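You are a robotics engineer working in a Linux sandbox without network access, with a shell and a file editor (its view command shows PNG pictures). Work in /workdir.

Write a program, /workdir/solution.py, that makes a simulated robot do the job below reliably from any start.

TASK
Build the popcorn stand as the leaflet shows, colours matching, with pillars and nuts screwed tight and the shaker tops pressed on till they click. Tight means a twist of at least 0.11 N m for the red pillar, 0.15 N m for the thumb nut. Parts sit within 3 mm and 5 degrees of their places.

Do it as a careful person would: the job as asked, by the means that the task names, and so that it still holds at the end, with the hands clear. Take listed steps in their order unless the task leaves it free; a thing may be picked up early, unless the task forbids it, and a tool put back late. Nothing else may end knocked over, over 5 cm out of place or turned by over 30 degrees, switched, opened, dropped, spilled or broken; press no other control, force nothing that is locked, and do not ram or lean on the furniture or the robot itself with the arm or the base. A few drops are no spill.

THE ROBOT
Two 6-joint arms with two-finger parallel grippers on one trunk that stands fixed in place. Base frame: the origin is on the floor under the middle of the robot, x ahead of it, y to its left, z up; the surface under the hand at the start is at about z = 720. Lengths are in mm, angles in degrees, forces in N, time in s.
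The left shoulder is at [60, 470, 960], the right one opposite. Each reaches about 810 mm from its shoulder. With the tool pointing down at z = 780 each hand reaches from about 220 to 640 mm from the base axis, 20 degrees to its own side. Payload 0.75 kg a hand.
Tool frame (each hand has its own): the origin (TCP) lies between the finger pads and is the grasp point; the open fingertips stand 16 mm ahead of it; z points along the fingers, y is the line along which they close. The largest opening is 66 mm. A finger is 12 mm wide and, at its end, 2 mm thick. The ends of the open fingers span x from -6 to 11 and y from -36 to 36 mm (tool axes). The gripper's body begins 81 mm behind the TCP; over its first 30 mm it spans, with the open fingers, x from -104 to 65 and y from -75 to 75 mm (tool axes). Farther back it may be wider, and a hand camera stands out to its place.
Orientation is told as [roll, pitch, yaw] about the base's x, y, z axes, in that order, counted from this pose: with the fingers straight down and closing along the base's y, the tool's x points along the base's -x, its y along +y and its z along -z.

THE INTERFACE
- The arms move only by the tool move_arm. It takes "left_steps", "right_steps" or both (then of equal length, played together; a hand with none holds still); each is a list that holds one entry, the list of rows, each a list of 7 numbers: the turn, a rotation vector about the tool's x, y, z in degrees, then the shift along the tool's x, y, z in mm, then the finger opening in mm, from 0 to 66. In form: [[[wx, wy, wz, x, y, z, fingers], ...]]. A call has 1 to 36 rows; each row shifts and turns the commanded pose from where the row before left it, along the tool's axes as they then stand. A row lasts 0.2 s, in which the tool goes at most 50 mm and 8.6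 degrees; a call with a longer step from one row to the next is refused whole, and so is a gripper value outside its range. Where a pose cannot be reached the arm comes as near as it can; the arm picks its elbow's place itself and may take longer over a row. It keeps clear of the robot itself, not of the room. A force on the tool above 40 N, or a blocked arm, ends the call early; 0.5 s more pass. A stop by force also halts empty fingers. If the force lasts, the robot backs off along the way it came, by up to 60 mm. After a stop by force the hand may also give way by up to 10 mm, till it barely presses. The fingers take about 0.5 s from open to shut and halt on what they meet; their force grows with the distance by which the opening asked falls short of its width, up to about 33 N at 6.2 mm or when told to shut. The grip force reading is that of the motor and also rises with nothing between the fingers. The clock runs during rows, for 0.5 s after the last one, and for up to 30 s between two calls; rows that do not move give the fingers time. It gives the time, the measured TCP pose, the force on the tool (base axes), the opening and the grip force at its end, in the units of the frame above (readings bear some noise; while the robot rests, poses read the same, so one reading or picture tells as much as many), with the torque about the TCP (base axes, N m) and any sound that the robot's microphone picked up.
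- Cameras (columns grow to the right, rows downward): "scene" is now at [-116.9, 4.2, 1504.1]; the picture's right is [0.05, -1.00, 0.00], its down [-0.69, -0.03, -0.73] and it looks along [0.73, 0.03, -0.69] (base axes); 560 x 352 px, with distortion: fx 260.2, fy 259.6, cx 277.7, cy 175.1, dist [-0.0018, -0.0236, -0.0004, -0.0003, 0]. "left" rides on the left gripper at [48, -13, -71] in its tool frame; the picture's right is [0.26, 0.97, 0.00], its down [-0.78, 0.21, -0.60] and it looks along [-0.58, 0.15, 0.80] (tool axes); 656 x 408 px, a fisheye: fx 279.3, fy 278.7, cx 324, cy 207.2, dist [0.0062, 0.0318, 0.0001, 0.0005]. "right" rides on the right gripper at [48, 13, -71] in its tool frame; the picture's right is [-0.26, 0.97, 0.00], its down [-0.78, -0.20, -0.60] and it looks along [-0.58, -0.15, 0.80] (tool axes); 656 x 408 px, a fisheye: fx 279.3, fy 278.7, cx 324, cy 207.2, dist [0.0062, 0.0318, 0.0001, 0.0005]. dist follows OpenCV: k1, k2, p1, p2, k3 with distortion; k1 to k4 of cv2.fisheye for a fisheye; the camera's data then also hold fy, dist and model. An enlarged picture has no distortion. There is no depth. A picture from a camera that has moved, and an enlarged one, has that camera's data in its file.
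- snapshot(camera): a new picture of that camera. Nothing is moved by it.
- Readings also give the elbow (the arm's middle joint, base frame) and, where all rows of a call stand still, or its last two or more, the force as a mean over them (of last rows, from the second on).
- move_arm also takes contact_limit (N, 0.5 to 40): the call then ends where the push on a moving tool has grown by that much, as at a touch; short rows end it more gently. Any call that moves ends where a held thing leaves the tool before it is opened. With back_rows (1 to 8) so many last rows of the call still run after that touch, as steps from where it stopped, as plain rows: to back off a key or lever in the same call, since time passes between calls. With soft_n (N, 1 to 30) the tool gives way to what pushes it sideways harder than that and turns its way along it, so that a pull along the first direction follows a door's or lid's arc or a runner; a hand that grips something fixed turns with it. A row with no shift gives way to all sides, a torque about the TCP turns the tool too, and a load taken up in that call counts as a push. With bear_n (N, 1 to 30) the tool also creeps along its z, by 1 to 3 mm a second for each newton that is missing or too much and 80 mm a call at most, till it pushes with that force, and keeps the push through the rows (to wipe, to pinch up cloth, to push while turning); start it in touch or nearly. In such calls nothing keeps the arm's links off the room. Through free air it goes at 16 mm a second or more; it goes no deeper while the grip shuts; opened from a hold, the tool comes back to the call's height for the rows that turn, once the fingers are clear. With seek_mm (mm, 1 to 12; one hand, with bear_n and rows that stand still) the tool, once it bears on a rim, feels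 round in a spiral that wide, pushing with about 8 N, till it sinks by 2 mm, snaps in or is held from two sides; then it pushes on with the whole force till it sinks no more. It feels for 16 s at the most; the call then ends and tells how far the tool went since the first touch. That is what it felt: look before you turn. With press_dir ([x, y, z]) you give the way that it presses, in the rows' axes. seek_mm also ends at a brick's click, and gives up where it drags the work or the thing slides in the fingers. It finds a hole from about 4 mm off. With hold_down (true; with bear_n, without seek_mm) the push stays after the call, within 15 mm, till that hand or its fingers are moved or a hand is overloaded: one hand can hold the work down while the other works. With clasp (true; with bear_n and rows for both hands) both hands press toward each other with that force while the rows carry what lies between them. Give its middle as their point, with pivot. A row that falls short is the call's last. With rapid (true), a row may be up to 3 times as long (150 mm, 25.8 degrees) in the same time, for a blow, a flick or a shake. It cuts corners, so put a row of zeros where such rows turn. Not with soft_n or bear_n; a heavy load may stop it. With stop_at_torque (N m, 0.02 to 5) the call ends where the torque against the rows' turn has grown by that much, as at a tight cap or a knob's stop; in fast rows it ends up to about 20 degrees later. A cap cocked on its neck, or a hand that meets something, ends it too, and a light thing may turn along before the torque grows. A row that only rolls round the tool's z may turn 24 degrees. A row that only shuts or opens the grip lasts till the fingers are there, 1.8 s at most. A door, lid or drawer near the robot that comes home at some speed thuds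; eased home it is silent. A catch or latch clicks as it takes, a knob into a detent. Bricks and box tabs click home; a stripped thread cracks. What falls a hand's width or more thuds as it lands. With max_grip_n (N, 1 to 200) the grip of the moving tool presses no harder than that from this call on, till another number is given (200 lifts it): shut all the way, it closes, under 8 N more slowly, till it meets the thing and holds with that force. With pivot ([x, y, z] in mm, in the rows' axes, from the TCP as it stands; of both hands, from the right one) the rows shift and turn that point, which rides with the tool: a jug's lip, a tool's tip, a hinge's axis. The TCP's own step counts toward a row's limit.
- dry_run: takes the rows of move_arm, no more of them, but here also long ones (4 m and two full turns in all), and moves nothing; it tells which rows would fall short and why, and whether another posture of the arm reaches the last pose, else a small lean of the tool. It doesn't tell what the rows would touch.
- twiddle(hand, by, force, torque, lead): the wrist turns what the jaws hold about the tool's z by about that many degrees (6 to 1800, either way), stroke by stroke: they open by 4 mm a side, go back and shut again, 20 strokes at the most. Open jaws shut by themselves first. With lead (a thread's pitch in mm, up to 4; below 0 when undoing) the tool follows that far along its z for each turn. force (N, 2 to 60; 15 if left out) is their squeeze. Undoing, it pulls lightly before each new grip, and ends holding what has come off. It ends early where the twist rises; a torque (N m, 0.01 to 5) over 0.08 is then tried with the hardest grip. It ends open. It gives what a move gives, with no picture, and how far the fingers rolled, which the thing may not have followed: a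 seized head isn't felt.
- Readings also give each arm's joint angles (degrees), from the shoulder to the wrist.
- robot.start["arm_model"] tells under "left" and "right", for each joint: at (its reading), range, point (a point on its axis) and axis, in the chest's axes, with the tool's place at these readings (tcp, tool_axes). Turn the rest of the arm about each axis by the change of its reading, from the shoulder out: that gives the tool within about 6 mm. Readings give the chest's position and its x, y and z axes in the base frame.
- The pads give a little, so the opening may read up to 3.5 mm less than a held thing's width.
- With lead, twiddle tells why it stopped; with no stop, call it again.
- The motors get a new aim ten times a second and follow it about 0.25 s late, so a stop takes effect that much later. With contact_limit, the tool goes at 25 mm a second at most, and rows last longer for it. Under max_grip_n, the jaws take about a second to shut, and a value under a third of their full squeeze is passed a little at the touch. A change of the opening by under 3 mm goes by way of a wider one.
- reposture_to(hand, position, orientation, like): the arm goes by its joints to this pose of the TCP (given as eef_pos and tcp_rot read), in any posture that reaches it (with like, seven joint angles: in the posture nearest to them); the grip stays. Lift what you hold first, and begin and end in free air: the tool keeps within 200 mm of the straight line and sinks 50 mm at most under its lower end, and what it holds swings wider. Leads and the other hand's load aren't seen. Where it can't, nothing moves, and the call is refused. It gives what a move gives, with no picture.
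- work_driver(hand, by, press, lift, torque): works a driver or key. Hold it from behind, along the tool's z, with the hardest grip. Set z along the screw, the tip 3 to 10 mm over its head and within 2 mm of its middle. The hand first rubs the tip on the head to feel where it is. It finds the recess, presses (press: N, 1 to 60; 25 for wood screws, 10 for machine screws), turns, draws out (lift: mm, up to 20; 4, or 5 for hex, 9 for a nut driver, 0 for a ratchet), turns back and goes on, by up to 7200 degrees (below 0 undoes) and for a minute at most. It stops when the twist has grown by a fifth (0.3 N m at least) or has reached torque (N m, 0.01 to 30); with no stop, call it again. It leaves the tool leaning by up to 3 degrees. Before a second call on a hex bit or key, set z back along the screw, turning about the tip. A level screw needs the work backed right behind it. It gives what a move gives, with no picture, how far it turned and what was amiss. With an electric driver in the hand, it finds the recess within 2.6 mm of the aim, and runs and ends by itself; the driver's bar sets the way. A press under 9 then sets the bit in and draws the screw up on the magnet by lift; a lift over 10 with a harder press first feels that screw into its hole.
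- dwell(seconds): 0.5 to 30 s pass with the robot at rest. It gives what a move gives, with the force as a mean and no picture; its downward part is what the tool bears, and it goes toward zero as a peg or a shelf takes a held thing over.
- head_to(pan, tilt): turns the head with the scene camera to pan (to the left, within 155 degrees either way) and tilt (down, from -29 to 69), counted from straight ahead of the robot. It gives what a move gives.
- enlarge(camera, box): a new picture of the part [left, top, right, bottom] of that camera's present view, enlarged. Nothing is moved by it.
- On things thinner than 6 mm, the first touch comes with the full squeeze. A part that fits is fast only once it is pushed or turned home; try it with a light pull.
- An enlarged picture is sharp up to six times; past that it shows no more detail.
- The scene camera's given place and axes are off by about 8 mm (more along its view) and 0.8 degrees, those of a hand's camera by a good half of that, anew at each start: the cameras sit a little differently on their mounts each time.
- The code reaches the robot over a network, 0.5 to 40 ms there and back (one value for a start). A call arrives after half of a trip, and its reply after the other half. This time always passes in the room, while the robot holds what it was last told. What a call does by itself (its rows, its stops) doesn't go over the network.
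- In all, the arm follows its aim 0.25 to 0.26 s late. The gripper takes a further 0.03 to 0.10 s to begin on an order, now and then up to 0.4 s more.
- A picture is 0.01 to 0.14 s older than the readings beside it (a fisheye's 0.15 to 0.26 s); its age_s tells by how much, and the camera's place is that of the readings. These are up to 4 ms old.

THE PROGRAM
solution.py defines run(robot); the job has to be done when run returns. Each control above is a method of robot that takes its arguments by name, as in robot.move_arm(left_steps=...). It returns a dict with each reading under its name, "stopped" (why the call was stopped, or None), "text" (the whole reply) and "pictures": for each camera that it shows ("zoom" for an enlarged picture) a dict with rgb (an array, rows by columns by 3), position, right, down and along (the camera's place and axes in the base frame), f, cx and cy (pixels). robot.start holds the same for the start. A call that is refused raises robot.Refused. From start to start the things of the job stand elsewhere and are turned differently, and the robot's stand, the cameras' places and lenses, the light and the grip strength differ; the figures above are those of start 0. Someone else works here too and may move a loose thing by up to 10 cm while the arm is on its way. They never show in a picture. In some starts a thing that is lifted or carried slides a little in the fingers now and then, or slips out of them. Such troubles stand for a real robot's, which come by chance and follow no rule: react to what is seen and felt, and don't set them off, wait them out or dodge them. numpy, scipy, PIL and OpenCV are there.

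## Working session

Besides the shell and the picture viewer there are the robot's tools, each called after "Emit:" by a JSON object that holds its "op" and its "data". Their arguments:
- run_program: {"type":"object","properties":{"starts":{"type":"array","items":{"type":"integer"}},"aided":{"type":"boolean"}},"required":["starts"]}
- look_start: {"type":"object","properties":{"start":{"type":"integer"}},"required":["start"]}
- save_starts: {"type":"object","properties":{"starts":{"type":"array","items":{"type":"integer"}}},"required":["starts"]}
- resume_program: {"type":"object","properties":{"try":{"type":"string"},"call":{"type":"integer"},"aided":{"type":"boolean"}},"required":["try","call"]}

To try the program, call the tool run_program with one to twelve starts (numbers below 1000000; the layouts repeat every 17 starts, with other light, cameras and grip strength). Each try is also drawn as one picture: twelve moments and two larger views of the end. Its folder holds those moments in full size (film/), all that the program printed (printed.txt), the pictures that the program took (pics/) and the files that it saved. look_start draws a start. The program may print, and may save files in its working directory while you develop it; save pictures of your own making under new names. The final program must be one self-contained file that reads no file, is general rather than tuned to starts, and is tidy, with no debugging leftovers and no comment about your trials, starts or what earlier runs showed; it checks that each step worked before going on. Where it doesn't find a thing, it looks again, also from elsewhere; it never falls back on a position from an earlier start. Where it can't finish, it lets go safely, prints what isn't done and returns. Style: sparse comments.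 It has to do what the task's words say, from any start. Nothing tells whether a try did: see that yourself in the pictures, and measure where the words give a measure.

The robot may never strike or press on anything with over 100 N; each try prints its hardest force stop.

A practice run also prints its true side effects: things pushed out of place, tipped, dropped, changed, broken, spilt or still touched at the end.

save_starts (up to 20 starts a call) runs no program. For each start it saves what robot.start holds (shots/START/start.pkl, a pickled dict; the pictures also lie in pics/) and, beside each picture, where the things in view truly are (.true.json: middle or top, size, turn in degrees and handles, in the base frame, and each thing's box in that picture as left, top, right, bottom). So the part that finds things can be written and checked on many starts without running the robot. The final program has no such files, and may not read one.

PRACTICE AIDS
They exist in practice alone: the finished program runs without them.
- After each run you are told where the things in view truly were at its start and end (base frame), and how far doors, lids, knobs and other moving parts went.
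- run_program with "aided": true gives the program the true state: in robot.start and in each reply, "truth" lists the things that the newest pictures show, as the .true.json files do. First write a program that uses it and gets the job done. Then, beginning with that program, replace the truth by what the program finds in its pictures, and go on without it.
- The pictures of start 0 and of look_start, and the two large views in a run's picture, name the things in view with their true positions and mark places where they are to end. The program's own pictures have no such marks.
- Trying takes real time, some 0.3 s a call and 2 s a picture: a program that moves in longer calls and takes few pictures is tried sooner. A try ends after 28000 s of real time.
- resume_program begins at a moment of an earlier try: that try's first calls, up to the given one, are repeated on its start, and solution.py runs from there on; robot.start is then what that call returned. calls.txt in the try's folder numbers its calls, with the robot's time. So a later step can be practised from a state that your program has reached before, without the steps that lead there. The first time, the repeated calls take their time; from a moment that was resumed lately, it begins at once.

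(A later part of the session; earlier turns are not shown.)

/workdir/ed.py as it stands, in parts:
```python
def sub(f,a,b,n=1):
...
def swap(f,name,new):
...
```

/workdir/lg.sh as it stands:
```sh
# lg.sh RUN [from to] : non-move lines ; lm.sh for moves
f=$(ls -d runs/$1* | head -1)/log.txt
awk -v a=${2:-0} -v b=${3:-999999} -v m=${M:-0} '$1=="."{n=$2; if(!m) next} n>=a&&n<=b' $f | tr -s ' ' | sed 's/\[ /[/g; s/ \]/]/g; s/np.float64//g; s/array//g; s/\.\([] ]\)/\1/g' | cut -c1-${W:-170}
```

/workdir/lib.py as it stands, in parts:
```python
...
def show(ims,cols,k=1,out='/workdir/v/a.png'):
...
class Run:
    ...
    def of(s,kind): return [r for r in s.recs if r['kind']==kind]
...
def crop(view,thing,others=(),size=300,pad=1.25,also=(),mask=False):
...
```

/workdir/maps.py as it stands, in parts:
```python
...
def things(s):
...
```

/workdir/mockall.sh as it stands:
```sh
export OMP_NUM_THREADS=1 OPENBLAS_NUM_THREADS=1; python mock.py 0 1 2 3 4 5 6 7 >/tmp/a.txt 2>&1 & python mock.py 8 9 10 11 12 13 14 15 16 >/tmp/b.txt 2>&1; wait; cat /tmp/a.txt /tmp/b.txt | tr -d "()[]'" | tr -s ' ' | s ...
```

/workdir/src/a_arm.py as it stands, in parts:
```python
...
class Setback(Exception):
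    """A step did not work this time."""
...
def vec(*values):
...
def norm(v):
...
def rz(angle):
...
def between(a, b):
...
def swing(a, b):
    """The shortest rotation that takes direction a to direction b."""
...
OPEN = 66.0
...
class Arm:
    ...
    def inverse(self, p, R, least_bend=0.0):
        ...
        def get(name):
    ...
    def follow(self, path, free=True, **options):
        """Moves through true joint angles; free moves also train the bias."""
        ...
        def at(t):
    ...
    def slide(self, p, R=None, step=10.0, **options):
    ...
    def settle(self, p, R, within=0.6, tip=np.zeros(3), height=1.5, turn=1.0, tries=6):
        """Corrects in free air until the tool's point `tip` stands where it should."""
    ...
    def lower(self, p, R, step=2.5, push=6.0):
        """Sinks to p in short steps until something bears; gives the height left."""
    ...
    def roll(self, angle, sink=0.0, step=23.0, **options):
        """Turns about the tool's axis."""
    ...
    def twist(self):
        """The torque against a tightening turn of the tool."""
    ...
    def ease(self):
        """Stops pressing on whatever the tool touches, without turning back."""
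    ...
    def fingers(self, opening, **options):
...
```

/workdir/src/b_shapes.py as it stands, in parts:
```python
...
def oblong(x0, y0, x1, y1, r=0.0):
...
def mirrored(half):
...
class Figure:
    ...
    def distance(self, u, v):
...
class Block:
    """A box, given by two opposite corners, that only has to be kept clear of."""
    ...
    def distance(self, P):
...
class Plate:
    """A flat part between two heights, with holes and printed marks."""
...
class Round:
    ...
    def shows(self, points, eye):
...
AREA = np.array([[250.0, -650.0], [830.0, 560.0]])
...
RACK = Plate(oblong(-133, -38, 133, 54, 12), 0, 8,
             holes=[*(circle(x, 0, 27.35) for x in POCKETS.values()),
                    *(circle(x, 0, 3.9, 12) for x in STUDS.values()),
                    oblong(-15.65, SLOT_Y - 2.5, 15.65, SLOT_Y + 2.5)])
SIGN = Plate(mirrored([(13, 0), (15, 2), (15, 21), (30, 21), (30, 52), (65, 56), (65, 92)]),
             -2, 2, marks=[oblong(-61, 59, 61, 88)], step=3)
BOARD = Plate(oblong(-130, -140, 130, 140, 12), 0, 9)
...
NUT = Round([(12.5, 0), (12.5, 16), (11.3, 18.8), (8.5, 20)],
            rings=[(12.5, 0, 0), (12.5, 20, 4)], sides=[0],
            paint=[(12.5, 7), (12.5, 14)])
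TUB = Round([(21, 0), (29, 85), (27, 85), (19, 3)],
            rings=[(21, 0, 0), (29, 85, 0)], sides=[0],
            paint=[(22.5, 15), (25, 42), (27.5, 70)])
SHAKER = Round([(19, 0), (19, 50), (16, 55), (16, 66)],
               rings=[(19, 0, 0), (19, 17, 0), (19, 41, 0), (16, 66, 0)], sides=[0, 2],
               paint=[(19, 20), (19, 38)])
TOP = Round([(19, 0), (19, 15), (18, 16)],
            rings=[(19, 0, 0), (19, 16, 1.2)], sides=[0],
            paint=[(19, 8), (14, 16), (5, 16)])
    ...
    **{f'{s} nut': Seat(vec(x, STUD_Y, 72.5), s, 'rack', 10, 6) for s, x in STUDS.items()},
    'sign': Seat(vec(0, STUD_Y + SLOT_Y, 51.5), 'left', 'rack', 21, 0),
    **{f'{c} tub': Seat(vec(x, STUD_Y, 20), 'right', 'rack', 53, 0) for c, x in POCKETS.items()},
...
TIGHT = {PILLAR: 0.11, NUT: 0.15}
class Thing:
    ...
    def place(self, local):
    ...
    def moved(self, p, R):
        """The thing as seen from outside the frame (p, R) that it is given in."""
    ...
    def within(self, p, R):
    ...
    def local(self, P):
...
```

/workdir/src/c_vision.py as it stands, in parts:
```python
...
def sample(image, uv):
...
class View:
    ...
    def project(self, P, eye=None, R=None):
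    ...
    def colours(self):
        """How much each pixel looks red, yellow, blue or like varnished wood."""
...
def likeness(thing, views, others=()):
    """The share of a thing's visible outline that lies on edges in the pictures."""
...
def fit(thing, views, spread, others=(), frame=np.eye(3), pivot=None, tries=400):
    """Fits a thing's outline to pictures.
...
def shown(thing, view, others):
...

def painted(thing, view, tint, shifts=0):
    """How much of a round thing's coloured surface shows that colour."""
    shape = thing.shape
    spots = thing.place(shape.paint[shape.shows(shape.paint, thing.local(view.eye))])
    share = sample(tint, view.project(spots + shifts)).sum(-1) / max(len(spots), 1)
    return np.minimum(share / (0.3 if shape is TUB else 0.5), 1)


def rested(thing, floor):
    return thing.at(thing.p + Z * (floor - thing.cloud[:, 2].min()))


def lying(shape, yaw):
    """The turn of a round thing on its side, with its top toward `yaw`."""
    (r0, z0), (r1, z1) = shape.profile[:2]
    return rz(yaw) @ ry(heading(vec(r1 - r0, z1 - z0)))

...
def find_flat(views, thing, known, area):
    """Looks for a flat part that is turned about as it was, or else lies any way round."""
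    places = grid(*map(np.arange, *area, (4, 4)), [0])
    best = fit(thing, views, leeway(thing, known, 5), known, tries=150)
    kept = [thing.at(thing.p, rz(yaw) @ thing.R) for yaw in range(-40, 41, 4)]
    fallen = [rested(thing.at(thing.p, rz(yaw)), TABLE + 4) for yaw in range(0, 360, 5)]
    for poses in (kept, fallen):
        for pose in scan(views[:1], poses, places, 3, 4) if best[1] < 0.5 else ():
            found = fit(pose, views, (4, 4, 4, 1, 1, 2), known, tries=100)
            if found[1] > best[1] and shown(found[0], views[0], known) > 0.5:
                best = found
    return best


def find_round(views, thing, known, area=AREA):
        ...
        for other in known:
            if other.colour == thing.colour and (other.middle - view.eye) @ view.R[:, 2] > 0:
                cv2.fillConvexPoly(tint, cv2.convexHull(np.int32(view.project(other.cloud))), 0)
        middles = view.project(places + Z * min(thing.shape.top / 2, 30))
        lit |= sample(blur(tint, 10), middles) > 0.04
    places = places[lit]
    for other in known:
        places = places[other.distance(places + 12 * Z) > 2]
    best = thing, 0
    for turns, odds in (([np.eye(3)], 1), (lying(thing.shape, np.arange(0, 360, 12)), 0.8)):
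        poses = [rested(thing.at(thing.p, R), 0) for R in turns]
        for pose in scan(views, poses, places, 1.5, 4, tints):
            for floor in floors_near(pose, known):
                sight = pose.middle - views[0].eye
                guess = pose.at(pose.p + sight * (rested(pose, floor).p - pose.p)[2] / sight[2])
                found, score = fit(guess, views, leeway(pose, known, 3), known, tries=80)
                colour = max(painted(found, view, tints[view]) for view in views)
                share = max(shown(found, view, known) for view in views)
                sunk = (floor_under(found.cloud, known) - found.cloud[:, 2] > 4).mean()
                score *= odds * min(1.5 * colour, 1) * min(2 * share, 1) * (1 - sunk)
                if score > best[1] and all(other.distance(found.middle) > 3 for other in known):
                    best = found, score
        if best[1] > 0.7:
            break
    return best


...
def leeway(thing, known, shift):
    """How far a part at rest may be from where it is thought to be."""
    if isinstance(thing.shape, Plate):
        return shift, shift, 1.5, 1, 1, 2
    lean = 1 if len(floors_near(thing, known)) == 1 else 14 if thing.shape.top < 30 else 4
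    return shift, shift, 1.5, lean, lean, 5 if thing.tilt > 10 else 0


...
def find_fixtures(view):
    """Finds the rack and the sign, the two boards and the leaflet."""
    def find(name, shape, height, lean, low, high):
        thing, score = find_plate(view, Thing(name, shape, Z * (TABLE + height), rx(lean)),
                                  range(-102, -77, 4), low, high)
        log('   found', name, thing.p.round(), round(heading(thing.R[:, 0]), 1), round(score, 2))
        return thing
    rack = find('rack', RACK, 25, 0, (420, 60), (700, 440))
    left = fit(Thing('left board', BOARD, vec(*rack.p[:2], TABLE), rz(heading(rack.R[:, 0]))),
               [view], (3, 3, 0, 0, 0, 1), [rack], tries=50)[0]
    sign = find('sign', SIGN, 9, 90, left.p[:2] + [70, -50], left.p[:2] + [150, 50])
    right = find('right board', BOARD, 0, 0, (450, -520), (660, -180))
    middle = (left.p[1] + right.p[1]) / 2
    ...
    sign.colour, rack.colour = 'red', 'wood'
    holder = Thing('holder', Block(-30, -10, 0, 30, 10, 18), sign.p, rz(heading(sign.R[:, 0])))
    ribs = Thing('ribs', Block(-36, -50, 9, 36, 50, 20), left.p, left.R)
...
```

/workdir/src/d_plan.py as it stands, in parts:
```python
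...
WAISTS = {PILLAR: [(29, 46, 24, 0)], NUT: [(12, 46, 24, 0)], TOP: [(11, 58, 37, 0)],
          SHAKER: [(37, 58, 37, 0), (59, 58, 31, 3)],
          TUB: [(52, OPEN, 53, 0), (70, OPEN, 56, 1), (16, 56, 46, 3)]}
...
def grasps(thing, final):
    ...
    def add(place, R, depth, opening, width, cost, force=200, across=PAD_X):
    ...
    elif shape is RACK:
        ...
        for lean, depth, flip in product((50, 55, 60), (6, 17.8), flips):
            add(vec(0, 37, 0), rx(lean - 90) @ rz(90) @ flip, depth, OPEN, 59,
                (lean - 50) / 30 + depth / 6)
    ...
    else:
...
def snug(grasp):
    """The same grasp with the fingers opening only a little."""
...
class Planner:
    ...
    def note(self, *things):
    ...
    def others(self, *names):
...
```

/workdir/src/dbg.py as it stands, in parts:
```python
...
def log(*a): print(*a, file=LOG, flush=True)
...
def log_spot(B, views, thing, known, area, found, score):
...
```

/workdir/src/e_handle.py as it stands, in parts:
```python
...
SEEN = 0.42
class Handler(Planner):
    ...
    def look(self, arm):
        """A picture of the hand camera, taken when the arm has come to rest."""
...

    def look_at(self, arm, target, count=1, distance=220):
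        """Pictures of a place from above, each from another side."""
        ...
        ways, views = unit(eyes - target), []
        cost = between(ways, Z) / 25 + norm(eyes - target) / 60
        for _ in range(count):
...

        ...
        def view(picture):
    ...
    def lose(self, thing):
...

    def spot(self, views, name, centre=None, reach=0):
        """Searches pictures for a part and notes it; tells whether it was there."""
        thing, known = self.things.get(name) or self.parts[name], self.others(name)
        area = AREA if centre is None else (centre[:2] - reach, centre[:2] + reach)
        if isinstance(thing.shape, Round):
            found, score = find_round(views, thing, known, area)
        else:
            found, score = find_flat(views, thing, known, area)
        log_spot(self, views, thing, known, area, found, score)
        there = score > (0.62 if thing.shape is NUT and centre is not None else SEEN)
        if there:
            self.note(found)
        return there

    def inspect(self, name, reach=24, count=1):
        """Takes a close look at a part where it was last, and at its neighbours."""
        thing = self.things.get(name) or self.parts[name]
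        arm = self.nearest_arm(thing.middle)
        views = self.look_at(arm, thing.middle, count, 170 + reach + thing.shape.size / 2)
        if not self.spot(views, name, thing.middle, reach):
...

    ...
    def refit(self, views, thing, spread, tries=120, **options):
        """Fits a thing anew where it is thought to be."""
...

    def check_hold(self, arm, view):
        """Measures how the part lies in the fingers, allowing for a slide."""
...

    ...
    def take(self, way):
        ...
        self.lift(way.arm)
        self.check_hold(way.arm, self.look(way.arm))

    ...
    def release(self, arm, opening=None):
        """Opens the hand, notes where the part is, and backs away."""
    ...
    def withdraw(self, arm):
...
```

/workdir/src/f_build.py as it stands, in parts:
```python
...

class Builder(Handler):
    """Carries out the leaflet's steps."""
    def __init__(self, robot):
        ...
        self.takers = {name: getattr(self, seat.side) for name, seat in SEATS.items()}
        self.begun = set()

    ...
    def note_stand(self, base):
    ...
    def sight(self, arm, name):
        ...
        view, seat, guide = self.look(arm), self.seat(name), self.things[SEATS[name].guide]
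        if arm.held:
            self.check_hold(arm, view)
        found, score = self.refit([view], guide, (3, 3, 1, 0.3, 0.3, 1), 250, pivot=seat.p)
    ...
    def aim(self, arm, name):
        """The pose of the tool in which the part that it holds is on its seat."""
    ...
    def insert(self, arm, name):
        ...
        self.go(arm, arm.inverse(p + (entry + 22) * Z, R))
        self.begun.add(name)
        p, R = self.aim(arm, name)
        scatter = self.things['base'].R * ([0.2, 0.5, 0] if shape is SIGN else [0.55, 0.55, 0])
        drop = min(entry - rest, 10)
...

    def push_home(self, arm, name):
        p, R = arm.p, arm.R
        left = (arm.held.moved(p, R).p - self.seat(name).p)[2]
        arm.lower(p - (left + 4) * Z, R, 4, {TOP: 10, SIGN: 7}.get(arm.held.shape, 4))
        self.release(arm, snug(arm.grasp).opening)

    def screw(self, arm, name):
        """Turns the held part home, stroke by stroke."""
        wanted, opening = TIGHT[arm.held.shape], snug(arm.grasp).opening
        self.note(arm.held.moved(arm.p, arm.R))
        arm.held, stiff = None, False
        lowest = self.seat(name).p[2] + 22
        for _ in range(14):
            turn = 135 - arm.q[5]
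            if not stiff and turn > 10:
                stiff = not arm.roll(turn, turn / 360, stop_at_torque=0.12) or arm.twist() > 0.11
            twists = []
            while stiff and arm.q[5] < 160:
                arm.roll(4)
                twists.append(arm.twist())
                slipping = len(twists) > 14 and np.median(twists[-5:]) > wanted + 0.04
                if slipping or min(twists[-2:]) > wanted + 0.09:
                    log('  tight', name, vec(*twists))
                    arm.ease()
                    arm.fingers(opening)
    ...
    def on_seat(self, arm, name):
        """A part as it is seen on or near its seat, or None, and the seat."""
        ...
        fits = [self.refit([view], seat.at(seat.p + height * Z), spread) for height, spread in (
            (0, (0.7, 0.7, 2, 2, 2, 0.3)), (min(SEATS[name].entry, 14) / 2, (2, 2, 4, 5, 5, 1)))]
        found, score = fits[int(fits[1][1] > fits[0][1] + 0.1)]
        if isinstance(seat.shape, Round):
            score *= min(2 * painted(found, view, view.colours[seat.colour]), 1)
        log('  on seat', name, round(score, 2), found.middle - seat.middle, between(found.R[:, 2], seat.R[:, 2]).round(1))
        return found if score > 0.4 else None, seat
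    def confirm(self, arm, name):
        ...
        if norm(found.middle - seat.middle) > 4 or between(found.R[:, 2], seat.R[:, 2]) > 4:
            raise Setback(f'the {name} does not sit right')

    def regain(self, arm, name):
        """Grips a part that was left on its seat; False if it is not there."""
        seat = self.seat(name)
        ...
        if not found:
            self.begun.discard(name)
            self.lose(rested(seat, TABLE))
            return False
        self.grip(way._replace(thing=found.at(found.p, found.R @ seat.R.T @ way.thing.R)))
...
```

```bash
cd /workdir && export OMP_NUM_THREADS=1 OPENBLAS_NUM_THREADS=1
python - <<'E'
from ed import *
sub('b',"""SIGN = Plate(mirrored([(13, 0), (15, 2), (15, 21), (30, 21), (30, 52), (65, 56), (65, 92)]),
             -2, 2, marks=[oblong(-61, 59, 61, 88)], step=3)""","""SIGN = Plate(mirrored([(12.6, 0), (14.6, 2), (14.7, 18), (29.8, 18), (29.8, 50.6),
                       (65, 55), (65, 92)]), -2, 2, marks=[oblong(-62, 57.7, 62, 89.1)], step=3)""")
sub('b',"SLOT_Y, 51.5), 'left', 'rack', 21, 0)","SLOT_Y, 54.5), 'left', 'rack', 18, 0)")
sub('d',"add(vec(0, 37, 0),","add(vec(0, 35.5, 0),")
sub('c',"Block(-30, -10, 0, 30, 10, 18)","Block(-30, -10, 0, 30, 10, 16)")
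swap('c','painted','''
def painted(thing, view, tint, shifts=0):
    """How much of a round thing's coloured surface shows that colour."""
    shape = thing.shape
    spots = thing.place(shape.paint[shape.shows(shape.paint, thing.local(view.eye))])
    share = sample(tint, view.project(spots + shifts)).sum(-1) / max(len(spots), 1)
    return np.minimum(share / (0.3 if shape is TUB else 0.5), 1)


def may_be(thing, view):
    """How well a thing's colour agrees with a picture; a tub's does not show in its mouth."""
    mouth = thing.shape is TUB and between(view.eye - thing.middle, thing.R[:, 2]) < 30
    if mouth or isinstance(thing.shape, Plate):
        return 1
    return min(2 * painted(thing, view, view.colours[thing.colour]), 1)
''')
sub('c',"""                if score > best[1] and all(other.distance(found.middle) > 3 for other in known):
""","""                free = all(min(other.distance(found.middle), norm(other.middle - found.middle) - 9) > 3
                           for other in known)
                if score > best[1] and free:
""")
sub('c',"""    best = fit(thing, views, leeway(thing, known, 5), known, tries=150)
    kept""","""    best = thing, 0
    kept""")
swap('e','spot','''
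    def spot(self, views, name, centre=None, reach=0):
        """Searches pictures for a part and notes it; tells whether it was there."""
        thing, known = self.things.get(name) or self.parts[name], self.others(name)
        area = AREA if centre is None else (centre[:2] - reach, centre[:2] + reach)
        found, score = thing, 0
        if name in self.things:
            found, score = fit(thing, views, leeway(thing, known, 4), known, tries=150)
            score *= max(may_be(found, view) * min(2 * shown(found, view, known), 1) for view in views)
        if score < 0.75:
            find = find_round if isinstance(thing.shape, Round) else find_flat
            found, score = max((found, score), find(views, thing, known, area), key=lambda f: f[1])
        log_spot(self, views, thing, known, area, found, score)
        there = score > (0.62 if thing.shape is NUT and centre is not None else SEEN)
        if there:
            self.note(found)
        return there
''')
sub('e',"def look_at(self, arm, target, count=1, distance=220):","def look_at(self, arm, target, count, distance, slant=0):")
sub('e',"cost = between(ways, Z) / 25 + norm(eyes - target) / 60","cost = abs(between(ways, Z) - slant) / 20 + norm(eyes - target) / 60")
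sub('e',"170 + reach + thing.shape.size / 2)","170 + reach + thing.shape.size / 2,\n                             28 if thing.shape in (TUB, SHAKER) else 0)")
swap('e','check_hold','''
    def check_hold(self, arm, view, doubt=0.5):
        """Measures how the part lies in the fingers, allowing for a slide."""
        thing = arm.grasp.held.moved(arm.p, arm.R)
        rock = 3 if thing.shape in (RACK, TUB) else 0.4
        options = dict(frame=arm.R, pivot=arm.p + 8 * arm.R[:, 2])
        found, score = self.refit([view], thing, doubt * vec(1.2, 0.7, 1.2, rock, 2, rock), **options)
        slid = False
        if score < 0.8:
            other, better = self.refit([view], thing, (3, 0.7, 5, rock, 15, rock), 600, **options)
            if slid := better > score + 0.1:
                found, score = other, better
        if score < 0.35:
            raise Setback(f'the {thing.name} is not in the hand as it should be')
        arm.held = found.within(arm.p, arm.R)
        if slid or doubt == 1:
            arm.grasp = arm.grasp._replace(held=arm.held)
''')
sub('e',"self.check_hold(way.arm, self.look(way.arm))","self.check_hold(way.arm, self.look(way.arm), 1)")
sub('c',"""    if isinstance(thing.shape, Plate):
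        return shift, shift, 1.5, 1, 1, 2
""","""    if isinstance(thing.shape, Plate):
        return shift, shift, 1.5, 1, 3 if thing.tilt > 45 else 1, 2
""")
swap('a','press','''
    def clicked(self):
        return 'snap' in self.heard or 'click' in self.heard

    def press(self, push):
        """Bears down ever harder, without drifting aside, until something clicks."""
        p, R, aside = self.p, self.R, np.zeros(3)
        for depth in np.arange(4, push + 1, 2):
            aside = np.clip(aside + 0.8 * (p - self.p) * [1, 1, 0], -8, 8)
            q = self.inverse(vec(*p[:2], self.p[2] - depth) + aside, R)
            q[3:] = self.inverse(vec(*p[:2], self.p[2]), R)[3:]
            if self.clicked() or not self.follow([q], free=False):
                break
''')
swap('f','push_home','''
    def push_home(self, arm, name):
        shape, left = arm.held.shape, (arm.held.moved(arm.p, arm.R).p - self.seat(name).p)[2]
        arm.lower(arm.p - (left + 4) * Z, arm.R, 2.5 if shape is SIGN else 4, 4)
        if shape is SIGN:
            self.straighten(arm, name)
        if shape is TOP:
            arm.press(16)
        if shape is not TOP or arm.clicked():
            self.fast.add(name)
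        self.release(arm, snug(arm.grasp).opening)

    def straighten(self, arm, name):
        """Lets the sign go upright; it has play in its slot."""
        height = arm.p[2] + 1
        for _ in range(6):
            p, R = self.aim(arm, name)
            arm.settle(vec(*p[:2], height), R, 0.5, height=1, turn=0.7)
            arm.fingers(OPEN)
            found, seat = self.on_seat(arm, name)
            if not found or between(found.R[:, 2], seat.R[:, 2]) < 3:
                return
            arm.fingers(0)
''')
swap('f','screw','''
    def stroke(self, arm, wanted, stiff):
        """Turns the part once; gives the twists felt in the small steps after it grew stiff."""
        turn, twists = 135 - arm.q[5], []
        if not stiff and turn > 10:
            stiff = not arm.roll(turn, turn / 360, 14, stop_at_torque=0.12) or arm.twist() > 0.11
        p, width = arm.p, arm.width
        while stiff and arm.q[5] < 160 and len(twists) < 16 and firm(twists) < wanted + 0.09:
            arm.roll(4)
            twists.append(arm.twist())
            if len(twists) > 4 and max(twists[-4:]) < 0.08:
                return []
            stiff = norm(arm.p - p) < 2 and arm.width > width - 1.6
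        log('  stroke', vec(*twists))
        return twists

    def screw(self, arm, name):
        """Turns the held part home, centring the fingers on it anew for each stroke."""
        part, seat, opening = arm.held.moved(arm.p, arm.R), self.seat(name), snug(arm.grasp).opening
        wanted, height = TIGHT[part.shape], seat.p[2] + WAISTS[part.shape][0][0] + 10
        arm.held, slips = None, []
        for _ in range(18):
            twists = self.stroke(arm, wanted, bool(slips))
            slips = slips + [firm(twists)] if twists else []
            arm.ease()
            arm.fingers(opening)
            if slips and max(slips) > wanted + max(0.12 - 0.03 * len(slips), 0.02):
                self.fast.add(name)
                break
            R = swing(arm.R[:, 2], -Z) @ arm.R @ rz(-135 - arm.q[5])
            arm.roll(-135 - arm.q[5], arm.p[2] - height)
            part = seat.at(vec(*arm.p[:2], max(part.p[2] - 0.75, seat.p[2])))
            part, score = self.refit([self.look(arm)], part, (2.5, 2.5, 1, 0.5, 0.5, 0))
            if score < 0.35:
                break
            arm.settle(vec(*part.p[:2], height), R, 0.8, height=1, turn=5)
            arm.fingers(0)
        base = self.things['base']
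        self.note_stand(base.at(base.p + part.p - seat.p))
        arm.fingers(opening)
        self.withdraw(arm)
''')
sub('f',"class Builder(Handler):",'''def firm(twists):
    """The highest twist that two readings in a row have reached."""
    return max(map(min, twists, twists[1:]), default=0)


class Builder(Handler):''')
sub('f',"self.begun = set()","self.begun, self.fast = set(), set()")
sub('f',"        self.begun.add(name)\n","        self.begun.add(name)\n        arm.heard = ''\n")
sub('f',"""            raise Setback(f'the {name} does not sit right')
""","""            raise Setback(f'the {name} does not sit right')
        if name not in self.fast:
            raise Setback(f'the {name} is not fast')
""")
sub('f',"            self.begun.discard(name)\n            self.lose(","            self.begun.discard(name)\n            self.fast.discard(name)\n            self.lose(")
sub('f',"""        if isinstance(seat.shape, Round):
            score *= min(2 * painted(found, view, view.colours[seat.colour]), 1)
""","""        score *= may_be(found, view)
""")
sub('f',"(0, (0.7, 0.7, 2, 2, 2, 0.3))","(0, (1.5, 1.5, 1.5, 3, 3, 0.5))")
sub('f',"        if arm.held:\n            self.check_hold(arm, view)","        if arm.held and not arm.opening:\n            self.check_hold(arm, view)")
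E
bash mockall.sh 2>&1 | tail -20; python build.py dev most=5
```

```text
 self.persistself.place_base
 ~~~~~~~~~~~~^^^^^^^^^^^^^^^^^
 File "/workdir/src/f_build.py", line 273, in persist
 return step*arguments
 File "/workdir/src/f_build.py", line 78, in place_base
 self.shiftname, self.takersname
 ~~~~~~~~~~^^^^^^^^^^^^^^^^^^^^^^^^^
 File "/workdir/src/e_handle.py", line 265, in shift
 self.takeway0
 ~~~~~~~~~^^^^^^^^
 File "/workdir/src/e_handle.py", line 217, in take
 self.gripway
 ~~~~~~~~~^^^^^
 File "/workdir/mock.py", line 38, in grip
 def grips,way: s.w=way.grasp.width; Builder.grips,way
 ~~~~~~~~~~~~^^^^^^^
 File "/workdir/src/e_handle.py", line 186, in grip
 found, _ = self.refitviews, thing, spread
 ^^^^^^^^
TypeError: cannot unpack non-iterable Thing object
1963 lines
```

```bash
cd /workdir && cat mock.py | sed -n 18,70p; cat mockall.sh
```

```text
lib.log_setback=sb
START=pickle.load(open('runs/025_start46/d.pkl','rb'))['start']
class Rob:
    start=START
    class Refused(Exception): pass
def send(A,aims,**o):
    for aim in aims:
        A.aim=np.array(aim); A.raw=A.aim.copy(); A.update(); B.rows+=1
        if not A.reaches(A.q,-1.01): EV.append('UNREACH %s %s %s'%(sys._getframe(3).f_code.co_name,A.held and A.held.name,A.q.round())); break
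    B.rows+=2.5; A.stopped=None
    A.width=A.opening or B.w; return True
Arm.send=send; Arm.anchor=lambda A:None; Arm.sag=staticmethod(lambda q:np.zeros(6)); lib.FRICTION=np.full(6,1e-6)
def lower(A,p,R,step=0,push=0): A.slide(p+(2 if push!=10 and step!=4 else 4)*Z,R); return 0
Arm.lower=lower
class M(Builder):
    rows=0
    def look(s,arm): return None
    def spot(s,views,name,*a):
        s.note(s.things.get(name) or s.parts[name]); return True
    def refit(s,views,thing,*a,**k): return thing
    def grip(s,way): s.w=way.grasp.width; Builder.grip(s,way)
    def screw(s,arm,name): s.push_home(arm,name)
    def get_bearings(s): pass
lib.likeness=lambda *a:1; real_shown=shown
def layout(L):
    s=34+L; v=top_view(s); T=true_things(L); out=fixtures(v,s); out[0].name='base'
    for th in round_parts():
        c=sorted([x for x in T if TN[' '.join([th.colour,th.name.split()[-1]])] in x['name']],key=lambda x:-x['centre'][1])
        i=int(th.name.startswith('right'))
        if i>=len(c):
            sg=out[2].p; c.append(dict(centre=[sg[0]+62,sg[1]+10,730] if L!=8 else [700,-330,728],tilt=0)); print('   hidden',th.name)
        t=c[i]; R=np.eye(3)
        if t['tilt']>60:
            R=max((lying(th.shape,y) for y in range(0,360,6)),key=lambda R:fit(th.at(vec(*t['centre'])-R@th.shape.middle,R),[v],(2,2,1,1,1,2),tries=0)[1])
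        elif t['tilt']>8:
            R=max((rz(y)@ry(t['tilt']) for y in range(0,360,10)),key=lambda R:min(o.distance(th.at(vec(*t['centre'])-R@th.shape.middle,R).cloud).min() for o in out if o.name!='table'))
        out.append(th.at(vec(*t['centre'])-R@th.shape.middle,R))
    return out
for L in map(int,[a for a in sys.argv[1:] if a!='-v']):
    EV.clear(); lib.shown=real_shown; things=layout(L); lib.shown=lambda *a:0
    B=M(Rob()); B.note(*things); B.sure.add('base'); t=time.time()
    for A in B.arms: B.park(A)
    try: B.build()
    except Setback as e: EV.append('FAILED')
    print('L',L,'cpu',round(time.time()-t),'robot',round(B.rows*.2))
    for e in dict.fromkeys(EV): print('    ',e)
export OMP_NUM_THREADS=1 OPENBLAS_NUM_THREADS=1; python mock.py 0 1 2 3 4 5 6 7 >/tmp/a.txt 2>&1 & python mock.py 8 9 10 11 12 13 14 15 16 >/tmp/b.txt 2>&1; wait; cat /tmp/a.txt /tmp/b.txt | tr -d "()[]'" | tr -s ' ' | sed 's/\.,/,/g' | cut -c1-180
```

```bash
cd /workdir && python - <<'E'
from ed import *
sub('mock.py',"**k): return thing\n","**k): return thing,1\n    def straighten(s,*a): pass\n")
sub('mock.py',"lib.likeness=lambda *a:1;","Arm.clicked=lambda A:True; lib.may_be=lib.likeness=lambda *a:1;")
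E
bash mockall.sh 2>&1 | tail -50
```

```text
 shift red shaker right, 0.0, 280, -290, 753, 0
 drag right 22 of 27
 drag right 5 of 5
 shift right pillar left, 2.7, 267, -145, 771, 0
 shift right nut left, 2.4, 460, -80, 730, 0
 shift yellow tub right, 5.4, 460, -290, 772, 0
L 12 cpu 57 robot 382
 shift blue top right, 3.9, 445, -365, 737, 0
 drag right 70 of 70
 shift right pillar left, 0.8, 267, -145, 771, 0
 shift right nut left, 2.4, 460, -80, 730, 0
 shift blue tub right, 2.0, 505, -125, 762, 0
 shift red tub None
 SETBACK the red tub cannot be reached mount>fetch>shift>make_room 
 FAILED
L 13 cpu 17 robot 602
 shift left nut left, 0.2, 385, 235, 730, 0
 shift blue shaker right, 0.0, 370, -395, 753, 0
 shift right pillar right, 0.4, 475, -395, 760, 0
 shift right nut right, 0.0, 595, -395, 739, 0
 drag right 24 of 29
 drag right 5 of 5
 shift yellow shaker right, 4.9, 355, -305, 739, 90
 shift yellow shaker right, 4.4, 445, -365, 762, 0
 shift red shaker right, 2.5, 445, -365, 762, 0
L 14 cpu 9 robot 504
 shift right nut right, 0.0, 385, -395, 730, 0
 drag right 24 of 29
 drag right 5 of 5
 shift right pillar left, 0.8, 267, -145, 771, 0
 shift blue tub right, 2.9, 370, -410, 762, 0
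 shift blue shaker right, 0.3, 370, -290, 753, 0
L 15 cpu 16 robot 567
 shift red top right, 0.0, 505, -320, 737, 0
 shift left nut left, 0.0, 460, 445, 730, 0
 shift right nut right, 0.6, 445, -500, 739, 0
 drag right 32 of 32
 shift right pillar left, 0.6, 267, -145, 771, 0
 shift blue tub right, 1.2, 520, -200, 762, 0
 shift red tub right, 2.2, 370, -305, 762, 0
 shift blue shaker right, 1.3, 370, -290, 753, 0
L 16 cpu 21 robot 586
 shift red shaker right, 0.0, 505, -245, 762, 0
 shift right nut right, 6.5, 445, -305, 742, 90
 drag right 47 of 47
 shift right pillar left, 2.5, 267, -145, 771, 0
 shift right nut right, 4.4, 430, -290, 739, 0
 shift right nut right, 4.2, 430, -290, 739, 0
 shift blue tub right, 3.9, 505, -125, 762, 0
 shift yellow top right, 2.1, 445, -365, 737, 0
```

```bash
cd /workdir && grep -h -e SETBACK -e FAILED -e UNREACH -e "^L" /tmp/a.txt /tmp/b.txt | tr '\n' ';' | cut -c1-900; sed -i 's#| tr -d#| grep -e SETBACK -e FAILED -e UNREACH -e "^L" -e Error -e "line " | tr -d#' mockall.sh
```

```text
L 0 cpu 29 robot 525;L 1 cpu 21 robot 541;L 2 cpu 30 robot 570;L 3 cpu 23 robot 610;L 4 cpu 39 robot 653;L 5 cpu 20 robot 573;     UNREACH travel None [ -8.  70.  24. -13. 109.  -6.];L 6 cpu 14 robot 561;L 7 cpu 14 robot 576;L 8 cpu 53 robot 512;     SETBACK the blue top cannot be reached mount>fetch>shift>make_room ;     FAILED;L 9 cpu 28 robot 574;L 10 cpu 20 robot 566;L 11 cpu 21 robot 554;L 12 cpu 57 robot 382;     SETBACK the red tub cannot be reached mount>fetch>shift>make_room ;     FAILED;L 13 cpu 17 robot 602;L 14 cpu 9 robot 504;L 15 cpu 16 robot 567;L 16 cpu 21 robot 586;
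```

Emit:
{"op": "run_program", "data": {"starts": [2,10,13], "aided": true}}

```text
start 2: the program ran to its end; ended at 932 s after 722 calls; force stops 0; side effects: ps lid0 is still touched; picture: runs/034_start2/film.png
truly, at the start (base frame, mm): popcorn stand base middle [531.0, 8.0, 736.0], turned -91.0 degrees; tub rack middle [558.0, 295.0, 749.0], turned -90.0 degrees; popcorn sign middle [658.0, 295.0, 775.0], turned -90.0 degrees; blue striped popcorn tub middle [723.0, -286.0, 763.0], turned -23.0 degrees; salt shaker middle [669.0, -422.0, 762.0], turned -82.0 degrees; yellow striped popcorn tub middle [615.0, -294.0, 772.0], turned -12.0 degrees; cheese shaker middle [564.0, -493.0, 753.0], turned 172.0 degrees; red striped popcorn tub middle [304.0, -330.0, 763.0], turned -135.0 degrees; chilli shaker middle [314.0, -58.0, 753.0], turned 57.0 degrees; red pillar middle [387.0, 314.0, 751.0], turned 28.0 degrees; thumb nut middle [436.0, 291.0, 739.0], turned -100.0 degrees; red pillar middle [376.0, 182.0, 751.0], turned -166.0 degrees; thumb nut middle [479.0, 481.0, 730.0], turned -145.0 degrees; blue shaker top middle [399.0, 33.0, 728.0], turned 160.0 degrees; yellow shaker top middle [556.0, -191.0, 737.0], turned -133.0 degrees; red shaker top middle [313.0, -194.0, 728.0], turned -95.0 degrees
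truly, at the end (base frame, mm): popcorn stand base middle [328.0, -27.0, 736.0], turned -90.0 degrees; tub rack middle [558.0, 295.0, 749.0], turned -90.0 degrees; popcorn sign middle [658.0, 295.0, 775.0], turned -90.0 degrees; blue striped popcorn tub middle [723.0, -286.0, 763.0], turned -23.0 degrees; salt shaker middle [669.0, -422.0, 762.0], turned -82.0 degrees; yellow striped popcorn tub middle [615.0, -294.0, 772.0], turned -12.0 degrees; cheese shaker middle [564.0, -493.0, 753.0], turned 172.0 degrees; red striped popcorn tub middle [304.0, -330.0, 763.0], turned -135.0 degrees; chilli shaker middle [486.0, -264.0, 762.0], turned 27.0 degrees; red pillar middle [349.0, 92.0, 771.0], turned 92.0 degrees; thumb nut middle [436.0, 291.0, 739.0], turned -100.0 degrees; red pillar middle [276.0, -142.0, 771.0], turned -87.0 degrees; thumb nut middle [479.0, 481.0, 730.0], turned -145.0 degrees; blue shaker top middle [301.0, -470.0, 915.0], turned -67.0 degrees; yellow shaker top middle [556.0, -191.0, 737.0], turned -133.0 degrees; red shaker top middle [441.0, -369.0, 737.0], turned -125.0 degrees
t 932.2 ['146 there is no place to put the blue top', '376 the right pillar is nowhere to be seen', '463 the right pillar is nowhere to be seen', '548 the right pillar is nowhere to be seen', '636 the right pillar is nowhere to be seen', '722 the right pillar is nowhere to be seen']

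start 10: the program ran to its end; ended at 1506 s after 1074 calls; force stops 0; side effects: none; picture: runs/034_start10/film.png
truly, at the start (base frame, mm): popcorn stand base middle [557.0, -3.0, 736.0], turned -90.0 degrees; tub rack middle [558.0, 295.0, 749.0], turned -90.0 degrees; popcorn sign middle [658.0, 295.0, 775.0], turned -90.0 degrees; blue striped popcorn tub middle [475.0, -190.0, 772.0], turned -74.0 degrees; salt shaker middle [738.0, -484.0, 753.0], turned -66.0 degrees; yellow striped popcorn tub middle [426.0, -296.0, 772.0], turned -161.0 degrees; cheese shaker middle [607.0, -374.0, 762.0], turned -94.0 degrees; red striped popcorn tub middle [763.0, -291.0, 763.0], turned 78.0 degrees; chilli shaker middle [631.0, -176.0, 762.0], turned 11.0 degrees; red pillar middle [364.0, 216.0, 751.0], turned 116.0 degrees; thumb nut middle [356.0, 95.0, 730.0], turned 16.0 degrees; red pillar middle [465.0, 270.0, 760.0], turned -97.0 degrees; thumb nut middle [463.0, 348.0, 739.0], turned 89.0 degrees; blue shaker top middle [561.0, -447.0, 733.0], turned 44.0 degrees; yellow shaker top middle [338.0, -367.0, 728.0], turned 17.0 degrees; red shaker top middle [354.0, -173.0, 728.0], turned 76.0 degrees
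truly, at the end (base frame, mm): popcorn stand base middle [319.0, -20.0, 736.0], turned -89.0 degrees; tub rack middle [348.0, -20.0, 788.0], turned -89.0 degrees; popcorn sign middle [658.0, 295.0, 775.0], turned -90.0 degrees; blue striped popcorn tub middle [475.0, -190.0, 772.0], turned -74.0 degrees; salt shaker middle [738.0, -484.0, 753.0], turned -66.0 degrees; yellow striped popcorn tub middle [426.0, -296.0, 772.0], turned -161.0 degrees; cheese shaker middle [607.0, -374.0, 762.0], turned -94.0 degrees; red striped popcorn tub middle [763.0, -291.0, 763.0], turned 78.0 degrees; chilli shaker middle [631.0, -176.0, 762.0], turned 11.0 degrees; red pillar middle [343.0, -138.0, 771.0], turned -6.0 degrees; thumb nut middle [308.0, -23.0, 752.0], turned -44.0 degrees; red pillar middle [338.0, 100.0, 771.0], turned -26.0 degrees; thumb nut middle [338.0, 100.0, 802.0], turned 163.0 degrees; blue shaker top middle [561.0, -447.0, 733.0], turned 44.0 degrees; yellow shaker top middle [338.0, -367.0, 728.0], turned 17.0 degrees; red shaker top middle [464.0, -395.0, 737.0], turned 36.0 degrees
t 1505.5 ['128 there is no place to put the right nut', '692 the right nut is nowhere to be seen', '794 the right nut is nowhere to be seen', '885 the right nut is nowhere to be seen', '979 the right nut is nowhere to be seen', '1074 the right nut is nowhere to be seen']

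start 13: the program ran to its end; ended at 1673 s after 1252 calls; force stops 0; side effects: none; picture: runs/034_start13/film.png
truly, at the start (base frame, mm): popcorn stand base middle [553.0, -9.0, 736.0], turned -82.0 degrees; tub rack middle [558.0, 295.0, 749.0], turned -90.0 degrees; popcorn sign middle [658.0, 295.0, 775.0], turned -90.0 degrees; blue striped popcorn tub middle [702.0, -508.0, 763.0], turned -126.0 degrees; salt shaker middle [381.0, -122.0, 753.0], turned -134.0 degrees; yellow striped popcorn tub middle [308.0, -301.0, 763.0], turned 26.0 degrees; cheese shaker middle [744.0, -361.0, 739.0], turned -90.0 degrees; red striped popcorn tub middle [449.0, -287.0, 772.0], turned 158.0 degrees; chilli shaker middle [760.0, -283.0, 753.0], turned -120.0 degrees; red pillar middle [446.0, 449.0, 751.0], turned 72.0 degrees; thumb nut middle [375.0, 111.0, 730.0], turned 37.0 degrees; red pillar middle [385.0, 58.0, 751.0], turned 136.0 degrees; thumb nut middle [401.0, -14.0, 730.0], turned 149.0 degrees; blue shaker top middle [545.0, -307.0, 737.0], turned 121.0 degrees; yellow shaker top middle [457.0, -495.0, 728.0], turned -179.0 degrees; red shaker top middle [565.0, -517.0, 728.0], turned -51.0 degrees
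truly, at the end (base frame, mm): popcorn stand base middle [310.0, -37.0, 736.0], turned -89.0 degrees; tub rack middle [339.0, -37.0, 788.0], turned -89.0 degrees; popcorn sign middle [658.0, 295.0, 775.0], turned -90.0 degrees; blue striped popcorn tub middle [702.0, -508.0, 763.0], turned -126.0 degrees; salt shaker middle [481.0, -394.0, 762.0], turned -173.0 degrees; yellow striped popcorn tub middle [308.0, -301.0, 763.0], turned 26.0 degrees; cheese shaker middle [744.0, -361.0, 739.0], turned -90.0 degrees; red striped popcorn tub middle [449.0, -287.0, 772.0], turned 158.0 degrees; chilli shaker middle [760.0, -283.0, 753.0], turned -120.0 degrees; thumb nut middle [330.0, 83.0, 802.0], turned 127.0 degrees; red pillar middle [334.0, -155.0, 771.0], turned -59.0 degrees; thumb nut middle [266.0, -63.0, 752.0], turned -152.0 degrees; blue shaker top middle [545.0, -307.0, 737.0], turned 121.0 degrees; yellow shaker top middle [457.0, -495.0, 728.0], turned -179.0 degrees; red shaker top middle [565.0, -517.0, 728.0], turned -51.0 degrees; green parts board middle [550.0, -305.0, 724.0], turned -90.0 degrees
t 1673.2 ['177 there is no place to put the right nut', '852 the right nut is nowhere to be seen', '945 the right nut is nowhere to be seen', '1048 the right nut is nowhere to be seen', '1151 the right nut is nowhere to be seen', '1252 the right nut is nowhere to be seen']
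```

```bash
cd /workdir; W=120 bash lg.sh 034_start2 135 160 | grep -v "fit.* grip"; W=120 bash lg.sh 034_start2 270 310| grep -v "fit.* grip"; echo; W=120 bash lg.sh 034_start10 585 625| grep -v "fit.* grip"; echo;  W=120 bash lg.sh 034_start13 640 790| grep -v -e "fit.* grip" -e sight | head -40
```

```text
 fit 146 check_hold blue top 0.89 d [-0.2 0.1 0.8] r [-0.2 0.3 -0] ERR [0.6 4.2 -2.7] tilt 0
SETBACK 146 there is no place to put the blue top
STEP 147 t 249.1 real 249 place_base
 spot 152 base 0.89 [532.2 13.1 729.7] tilt 0 ERR [1.2 5.1 -0.8] tilt 0 yaw 1.1
 drag left 27 of 27
 fit 284 check_hold right pillar 0.62 d [0.5 -0.2 -0.7] r [0.4 1.7 -0] ERR [0.2 4.6 -2.9] tilt 1
 fit 284 check_hold right pillar 0.71 d [0.9 -0 -3.2] r [0.4 2.2 -0] ERR [0.5 4.7 -5.4] tilt 1
 spot 295 right pillar 0.30 [277.9 -138.9 768.8] tilt 1 ERR [1.9 3.1 -2.2] tilt 0
 spot 301 right pillar 0.10 [264.7 -119.1 771.7] tilt 6 ERR [-11.3 22.9 0.7] tilt 0
 spot 313 right pillar 0.67 [278.8 -139.4 770.9] tilt 1 ERR [2.8 2.6 -0.1] tilt 0

 stroke []
 fit 592 screw left nut 0.95 d [0.8 -0.1 -0.8] r [-0 0.2 0] ERR [-2.9 1.6 -0.3] tilt 0
 stroke [0.22 0.26 0.27]
 fit 603 sight rack 0.79 d [0.9 -1.2 -0.7] r [0.1 -0 -0] ERR [-1.9 1.5 -0.2] tilt 0 yaw 0.0
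 fit 603 on_seat left nut 0.81 d [0.1 0.6 -0.1] r [0.6 -1.5 -0] ERR [-1.9 0.9 -0.1] tilt 0
 fit 603 on_seat left nut 0.81 d [-0.1 0.2 -3.9] r [2.1 -1.9 -0] ERR [-2.2 0.5 1.2] tilt 0
 on seat left nut 0.81 [0.1 0.6 -0.14] 1.7
STEP 603 t 763.7 real 689 mount right nut
 spot 611 right nut 0.43 [259.8 104.9 752.4] tilt 93 ERR [-78.2 4.9 -49.6] tilt 0
 spot 623 right nut 0.62 [263.9 -81.9 741.9] tilt 0 ERR [-44.1 -58.9 -10.1] tilt 88
 spot 626 right nut 0.26 [265.4 -82.9 741.9] tilt 7 ERR [-42.6 -59.9 -10.1] tilt 88

 fit 647 check_hold left nut 0.59 d [1.3 0.2 1.4] r [-0 -0.1 0] ERR [-1.2 1.2 -0.1] tilt 1
 fit 647 check_hold left nut 0.59 d [0.9 0.2 2] r [-0.4 -2.1 0] ERR [-1.7 1.3 0.5] tilt 1
 fit 650 check_hold left nut 0.59 d [-0 0.1 -0.3] r [0.1 -0 0] ERR [-2.6 0.4 0.5] tilt 0
 fit 650 check_hold left nut 0.59 d [-0.1 0.3 -0.7] r [0.5 -0.1 0] ERR [-2.7 0.7 0] tilt 0
 fit 653 check_hold left nut 0.59 d [-0 0 -0.3] r [0.1 -0 -0] ERR [-2.7 0.7 -0.5] tilt 0
 fit 653 check_hold left nut 0.59 d [-0.1 0.2 -0.6] r [0.4 -0.1 -0] ERR [-2.7 0.9 -0.8] tilt 0
 insert left nut 0 [337.98 75.24 810.21]
 stroke []
 fit 669 screw left nut 0.96 d [-2.3 1.5 0.1] r [0 0 0] ERR [-3 1.2 0.4] tilt 0
 stroke []
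 fit 678 screw left nut 0.97 d [0.5 -0.6 0] r [-0 0.1 -0] ERR [-2.3 0.3 -0.3] tilt 0
 stroke []
 fit 686 screw left nut 0.94 d [0.8 -0.9 0.2] r [-0 0.1 -0] ERR [-2.5 0.7 0.1] tilt 0
 stroke []
 fit 699 screw left nut 0.93 d [-0.3 0 -0.2] r [-0 0.1 -0] ERR [-2.2 1 0.2] tilt 0
 stroke []
 fit 706 screw left nut 0.94 d [-0.9 0.3 0] r [-0 0.1 0] ERR [-2.9 0.7 0.4] tilt 0
 stroke []
 fit 715 screw left nut 0.94 d [-1.6 -0.5 0.1] r [-0 0.1 -0] ERR [-2.8 0.5 -0.2] tilt 0
 stroke []
 fit 726 screw left nut 0.90 d [-0.4 0.6 -0] r [-0 0 -0] ERR [-2.8 0.7 0] tilt 0
 stroke []
 fit 735 screw left nut 0.97 d [-0.2 -0.4 -0.2] r [0 0.1 0] ERR [-2.4 0.5 0.3] tilt 0
 stroke [0.21 0.28 0.24 0.21 0.04]
 fit 748 screw left nut 0.90 d [1.8 4.2 -0.4] r [0 -0 0] ERR [-2.4 0.2 0.1] tilt 0
 stroke [0.05 -0.01 0.02 0.18 0.28 0.29]
 fit 767 on_seat left nut 0.84 d [0.4 0.7 -0.3] r [1.1 0.1 -0] ERR [-1.9 0.4 0.2] tilt 0
 fit 767 on_seat left nut 0.84 d [0.3 0.3 -4.3] r [2.4 -0.3 0] ERR [-2 0 1.2] tilt 0
 on seat left nut 0.84 [0.41 0.72 -0.32] 1.1
STEP 767 t 900.9 real 817 mount right nut
 spot 775 right nut 0.45 [379.9 69.7 751.7] tilt 91 ERR [49.9 -13.3 -50.3] tilt 0
 spot 787 right nut 0.40 [795.6 -330.3 729.9] tilt 0 ERR [529.6 -267.3 -22.1] tilt 90
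 spot 790 right nut 0.26 [851.4 379.7 732.4] tilt 90 ERR [521.4 296.7 -69.6] tilt 0
```

```bash
cd /workdir && export OMP_NUM_THREADS=1 OPENBLAS_NUM_THREADS=1 && python - <<'E'
from lib import *
R=Run('034_start2'); ims=[]
for r in R.of('spot')+R.of('fit'):
    if r['n'] in (284,295,316) and len(ims)<4 and 'pillar' in r['found'].name:
        v=R.view(r['views'][-1]); f=r['found']; ims.append(crop(v,f,r['known'],320,1.8,mask=True)); print(r['n'],r['score'],likeness(f,[v],r['known']),may_be(f,v),shown(f,v,r['known']),v.faint)
R=Run('034_start13')
for r in R.of('fit'):
    if r['n'] in (647,669) and 'nut' in r['found'].name:
        v=R.view(r['views'][-1]); f=r['found']; ims.append(crop(v,f,r['known'],320,1.5,mask=True))
r=next(r for r in R.of('fit') if r['who']=='check_hold' and 'pillar' in r['found'].name); ims.append(crop(R.view(r['views'][-1]),r['found'],r['known'],320,1.3,mask=True))
show(ims,4)
E
```

```text
295 0.30424644037710274 0.30424644037710274 1 0.9548165 0.04366103
316 0.10046173945774893 0.10046173945774893 1 1.0 0.044800065
284 0.6186232321640373 0.6186232321640373 1 0.5889706 0.0458439
284 0.7063291173137435 0.7063291173137435 1 0.64775276 0.0458439
```

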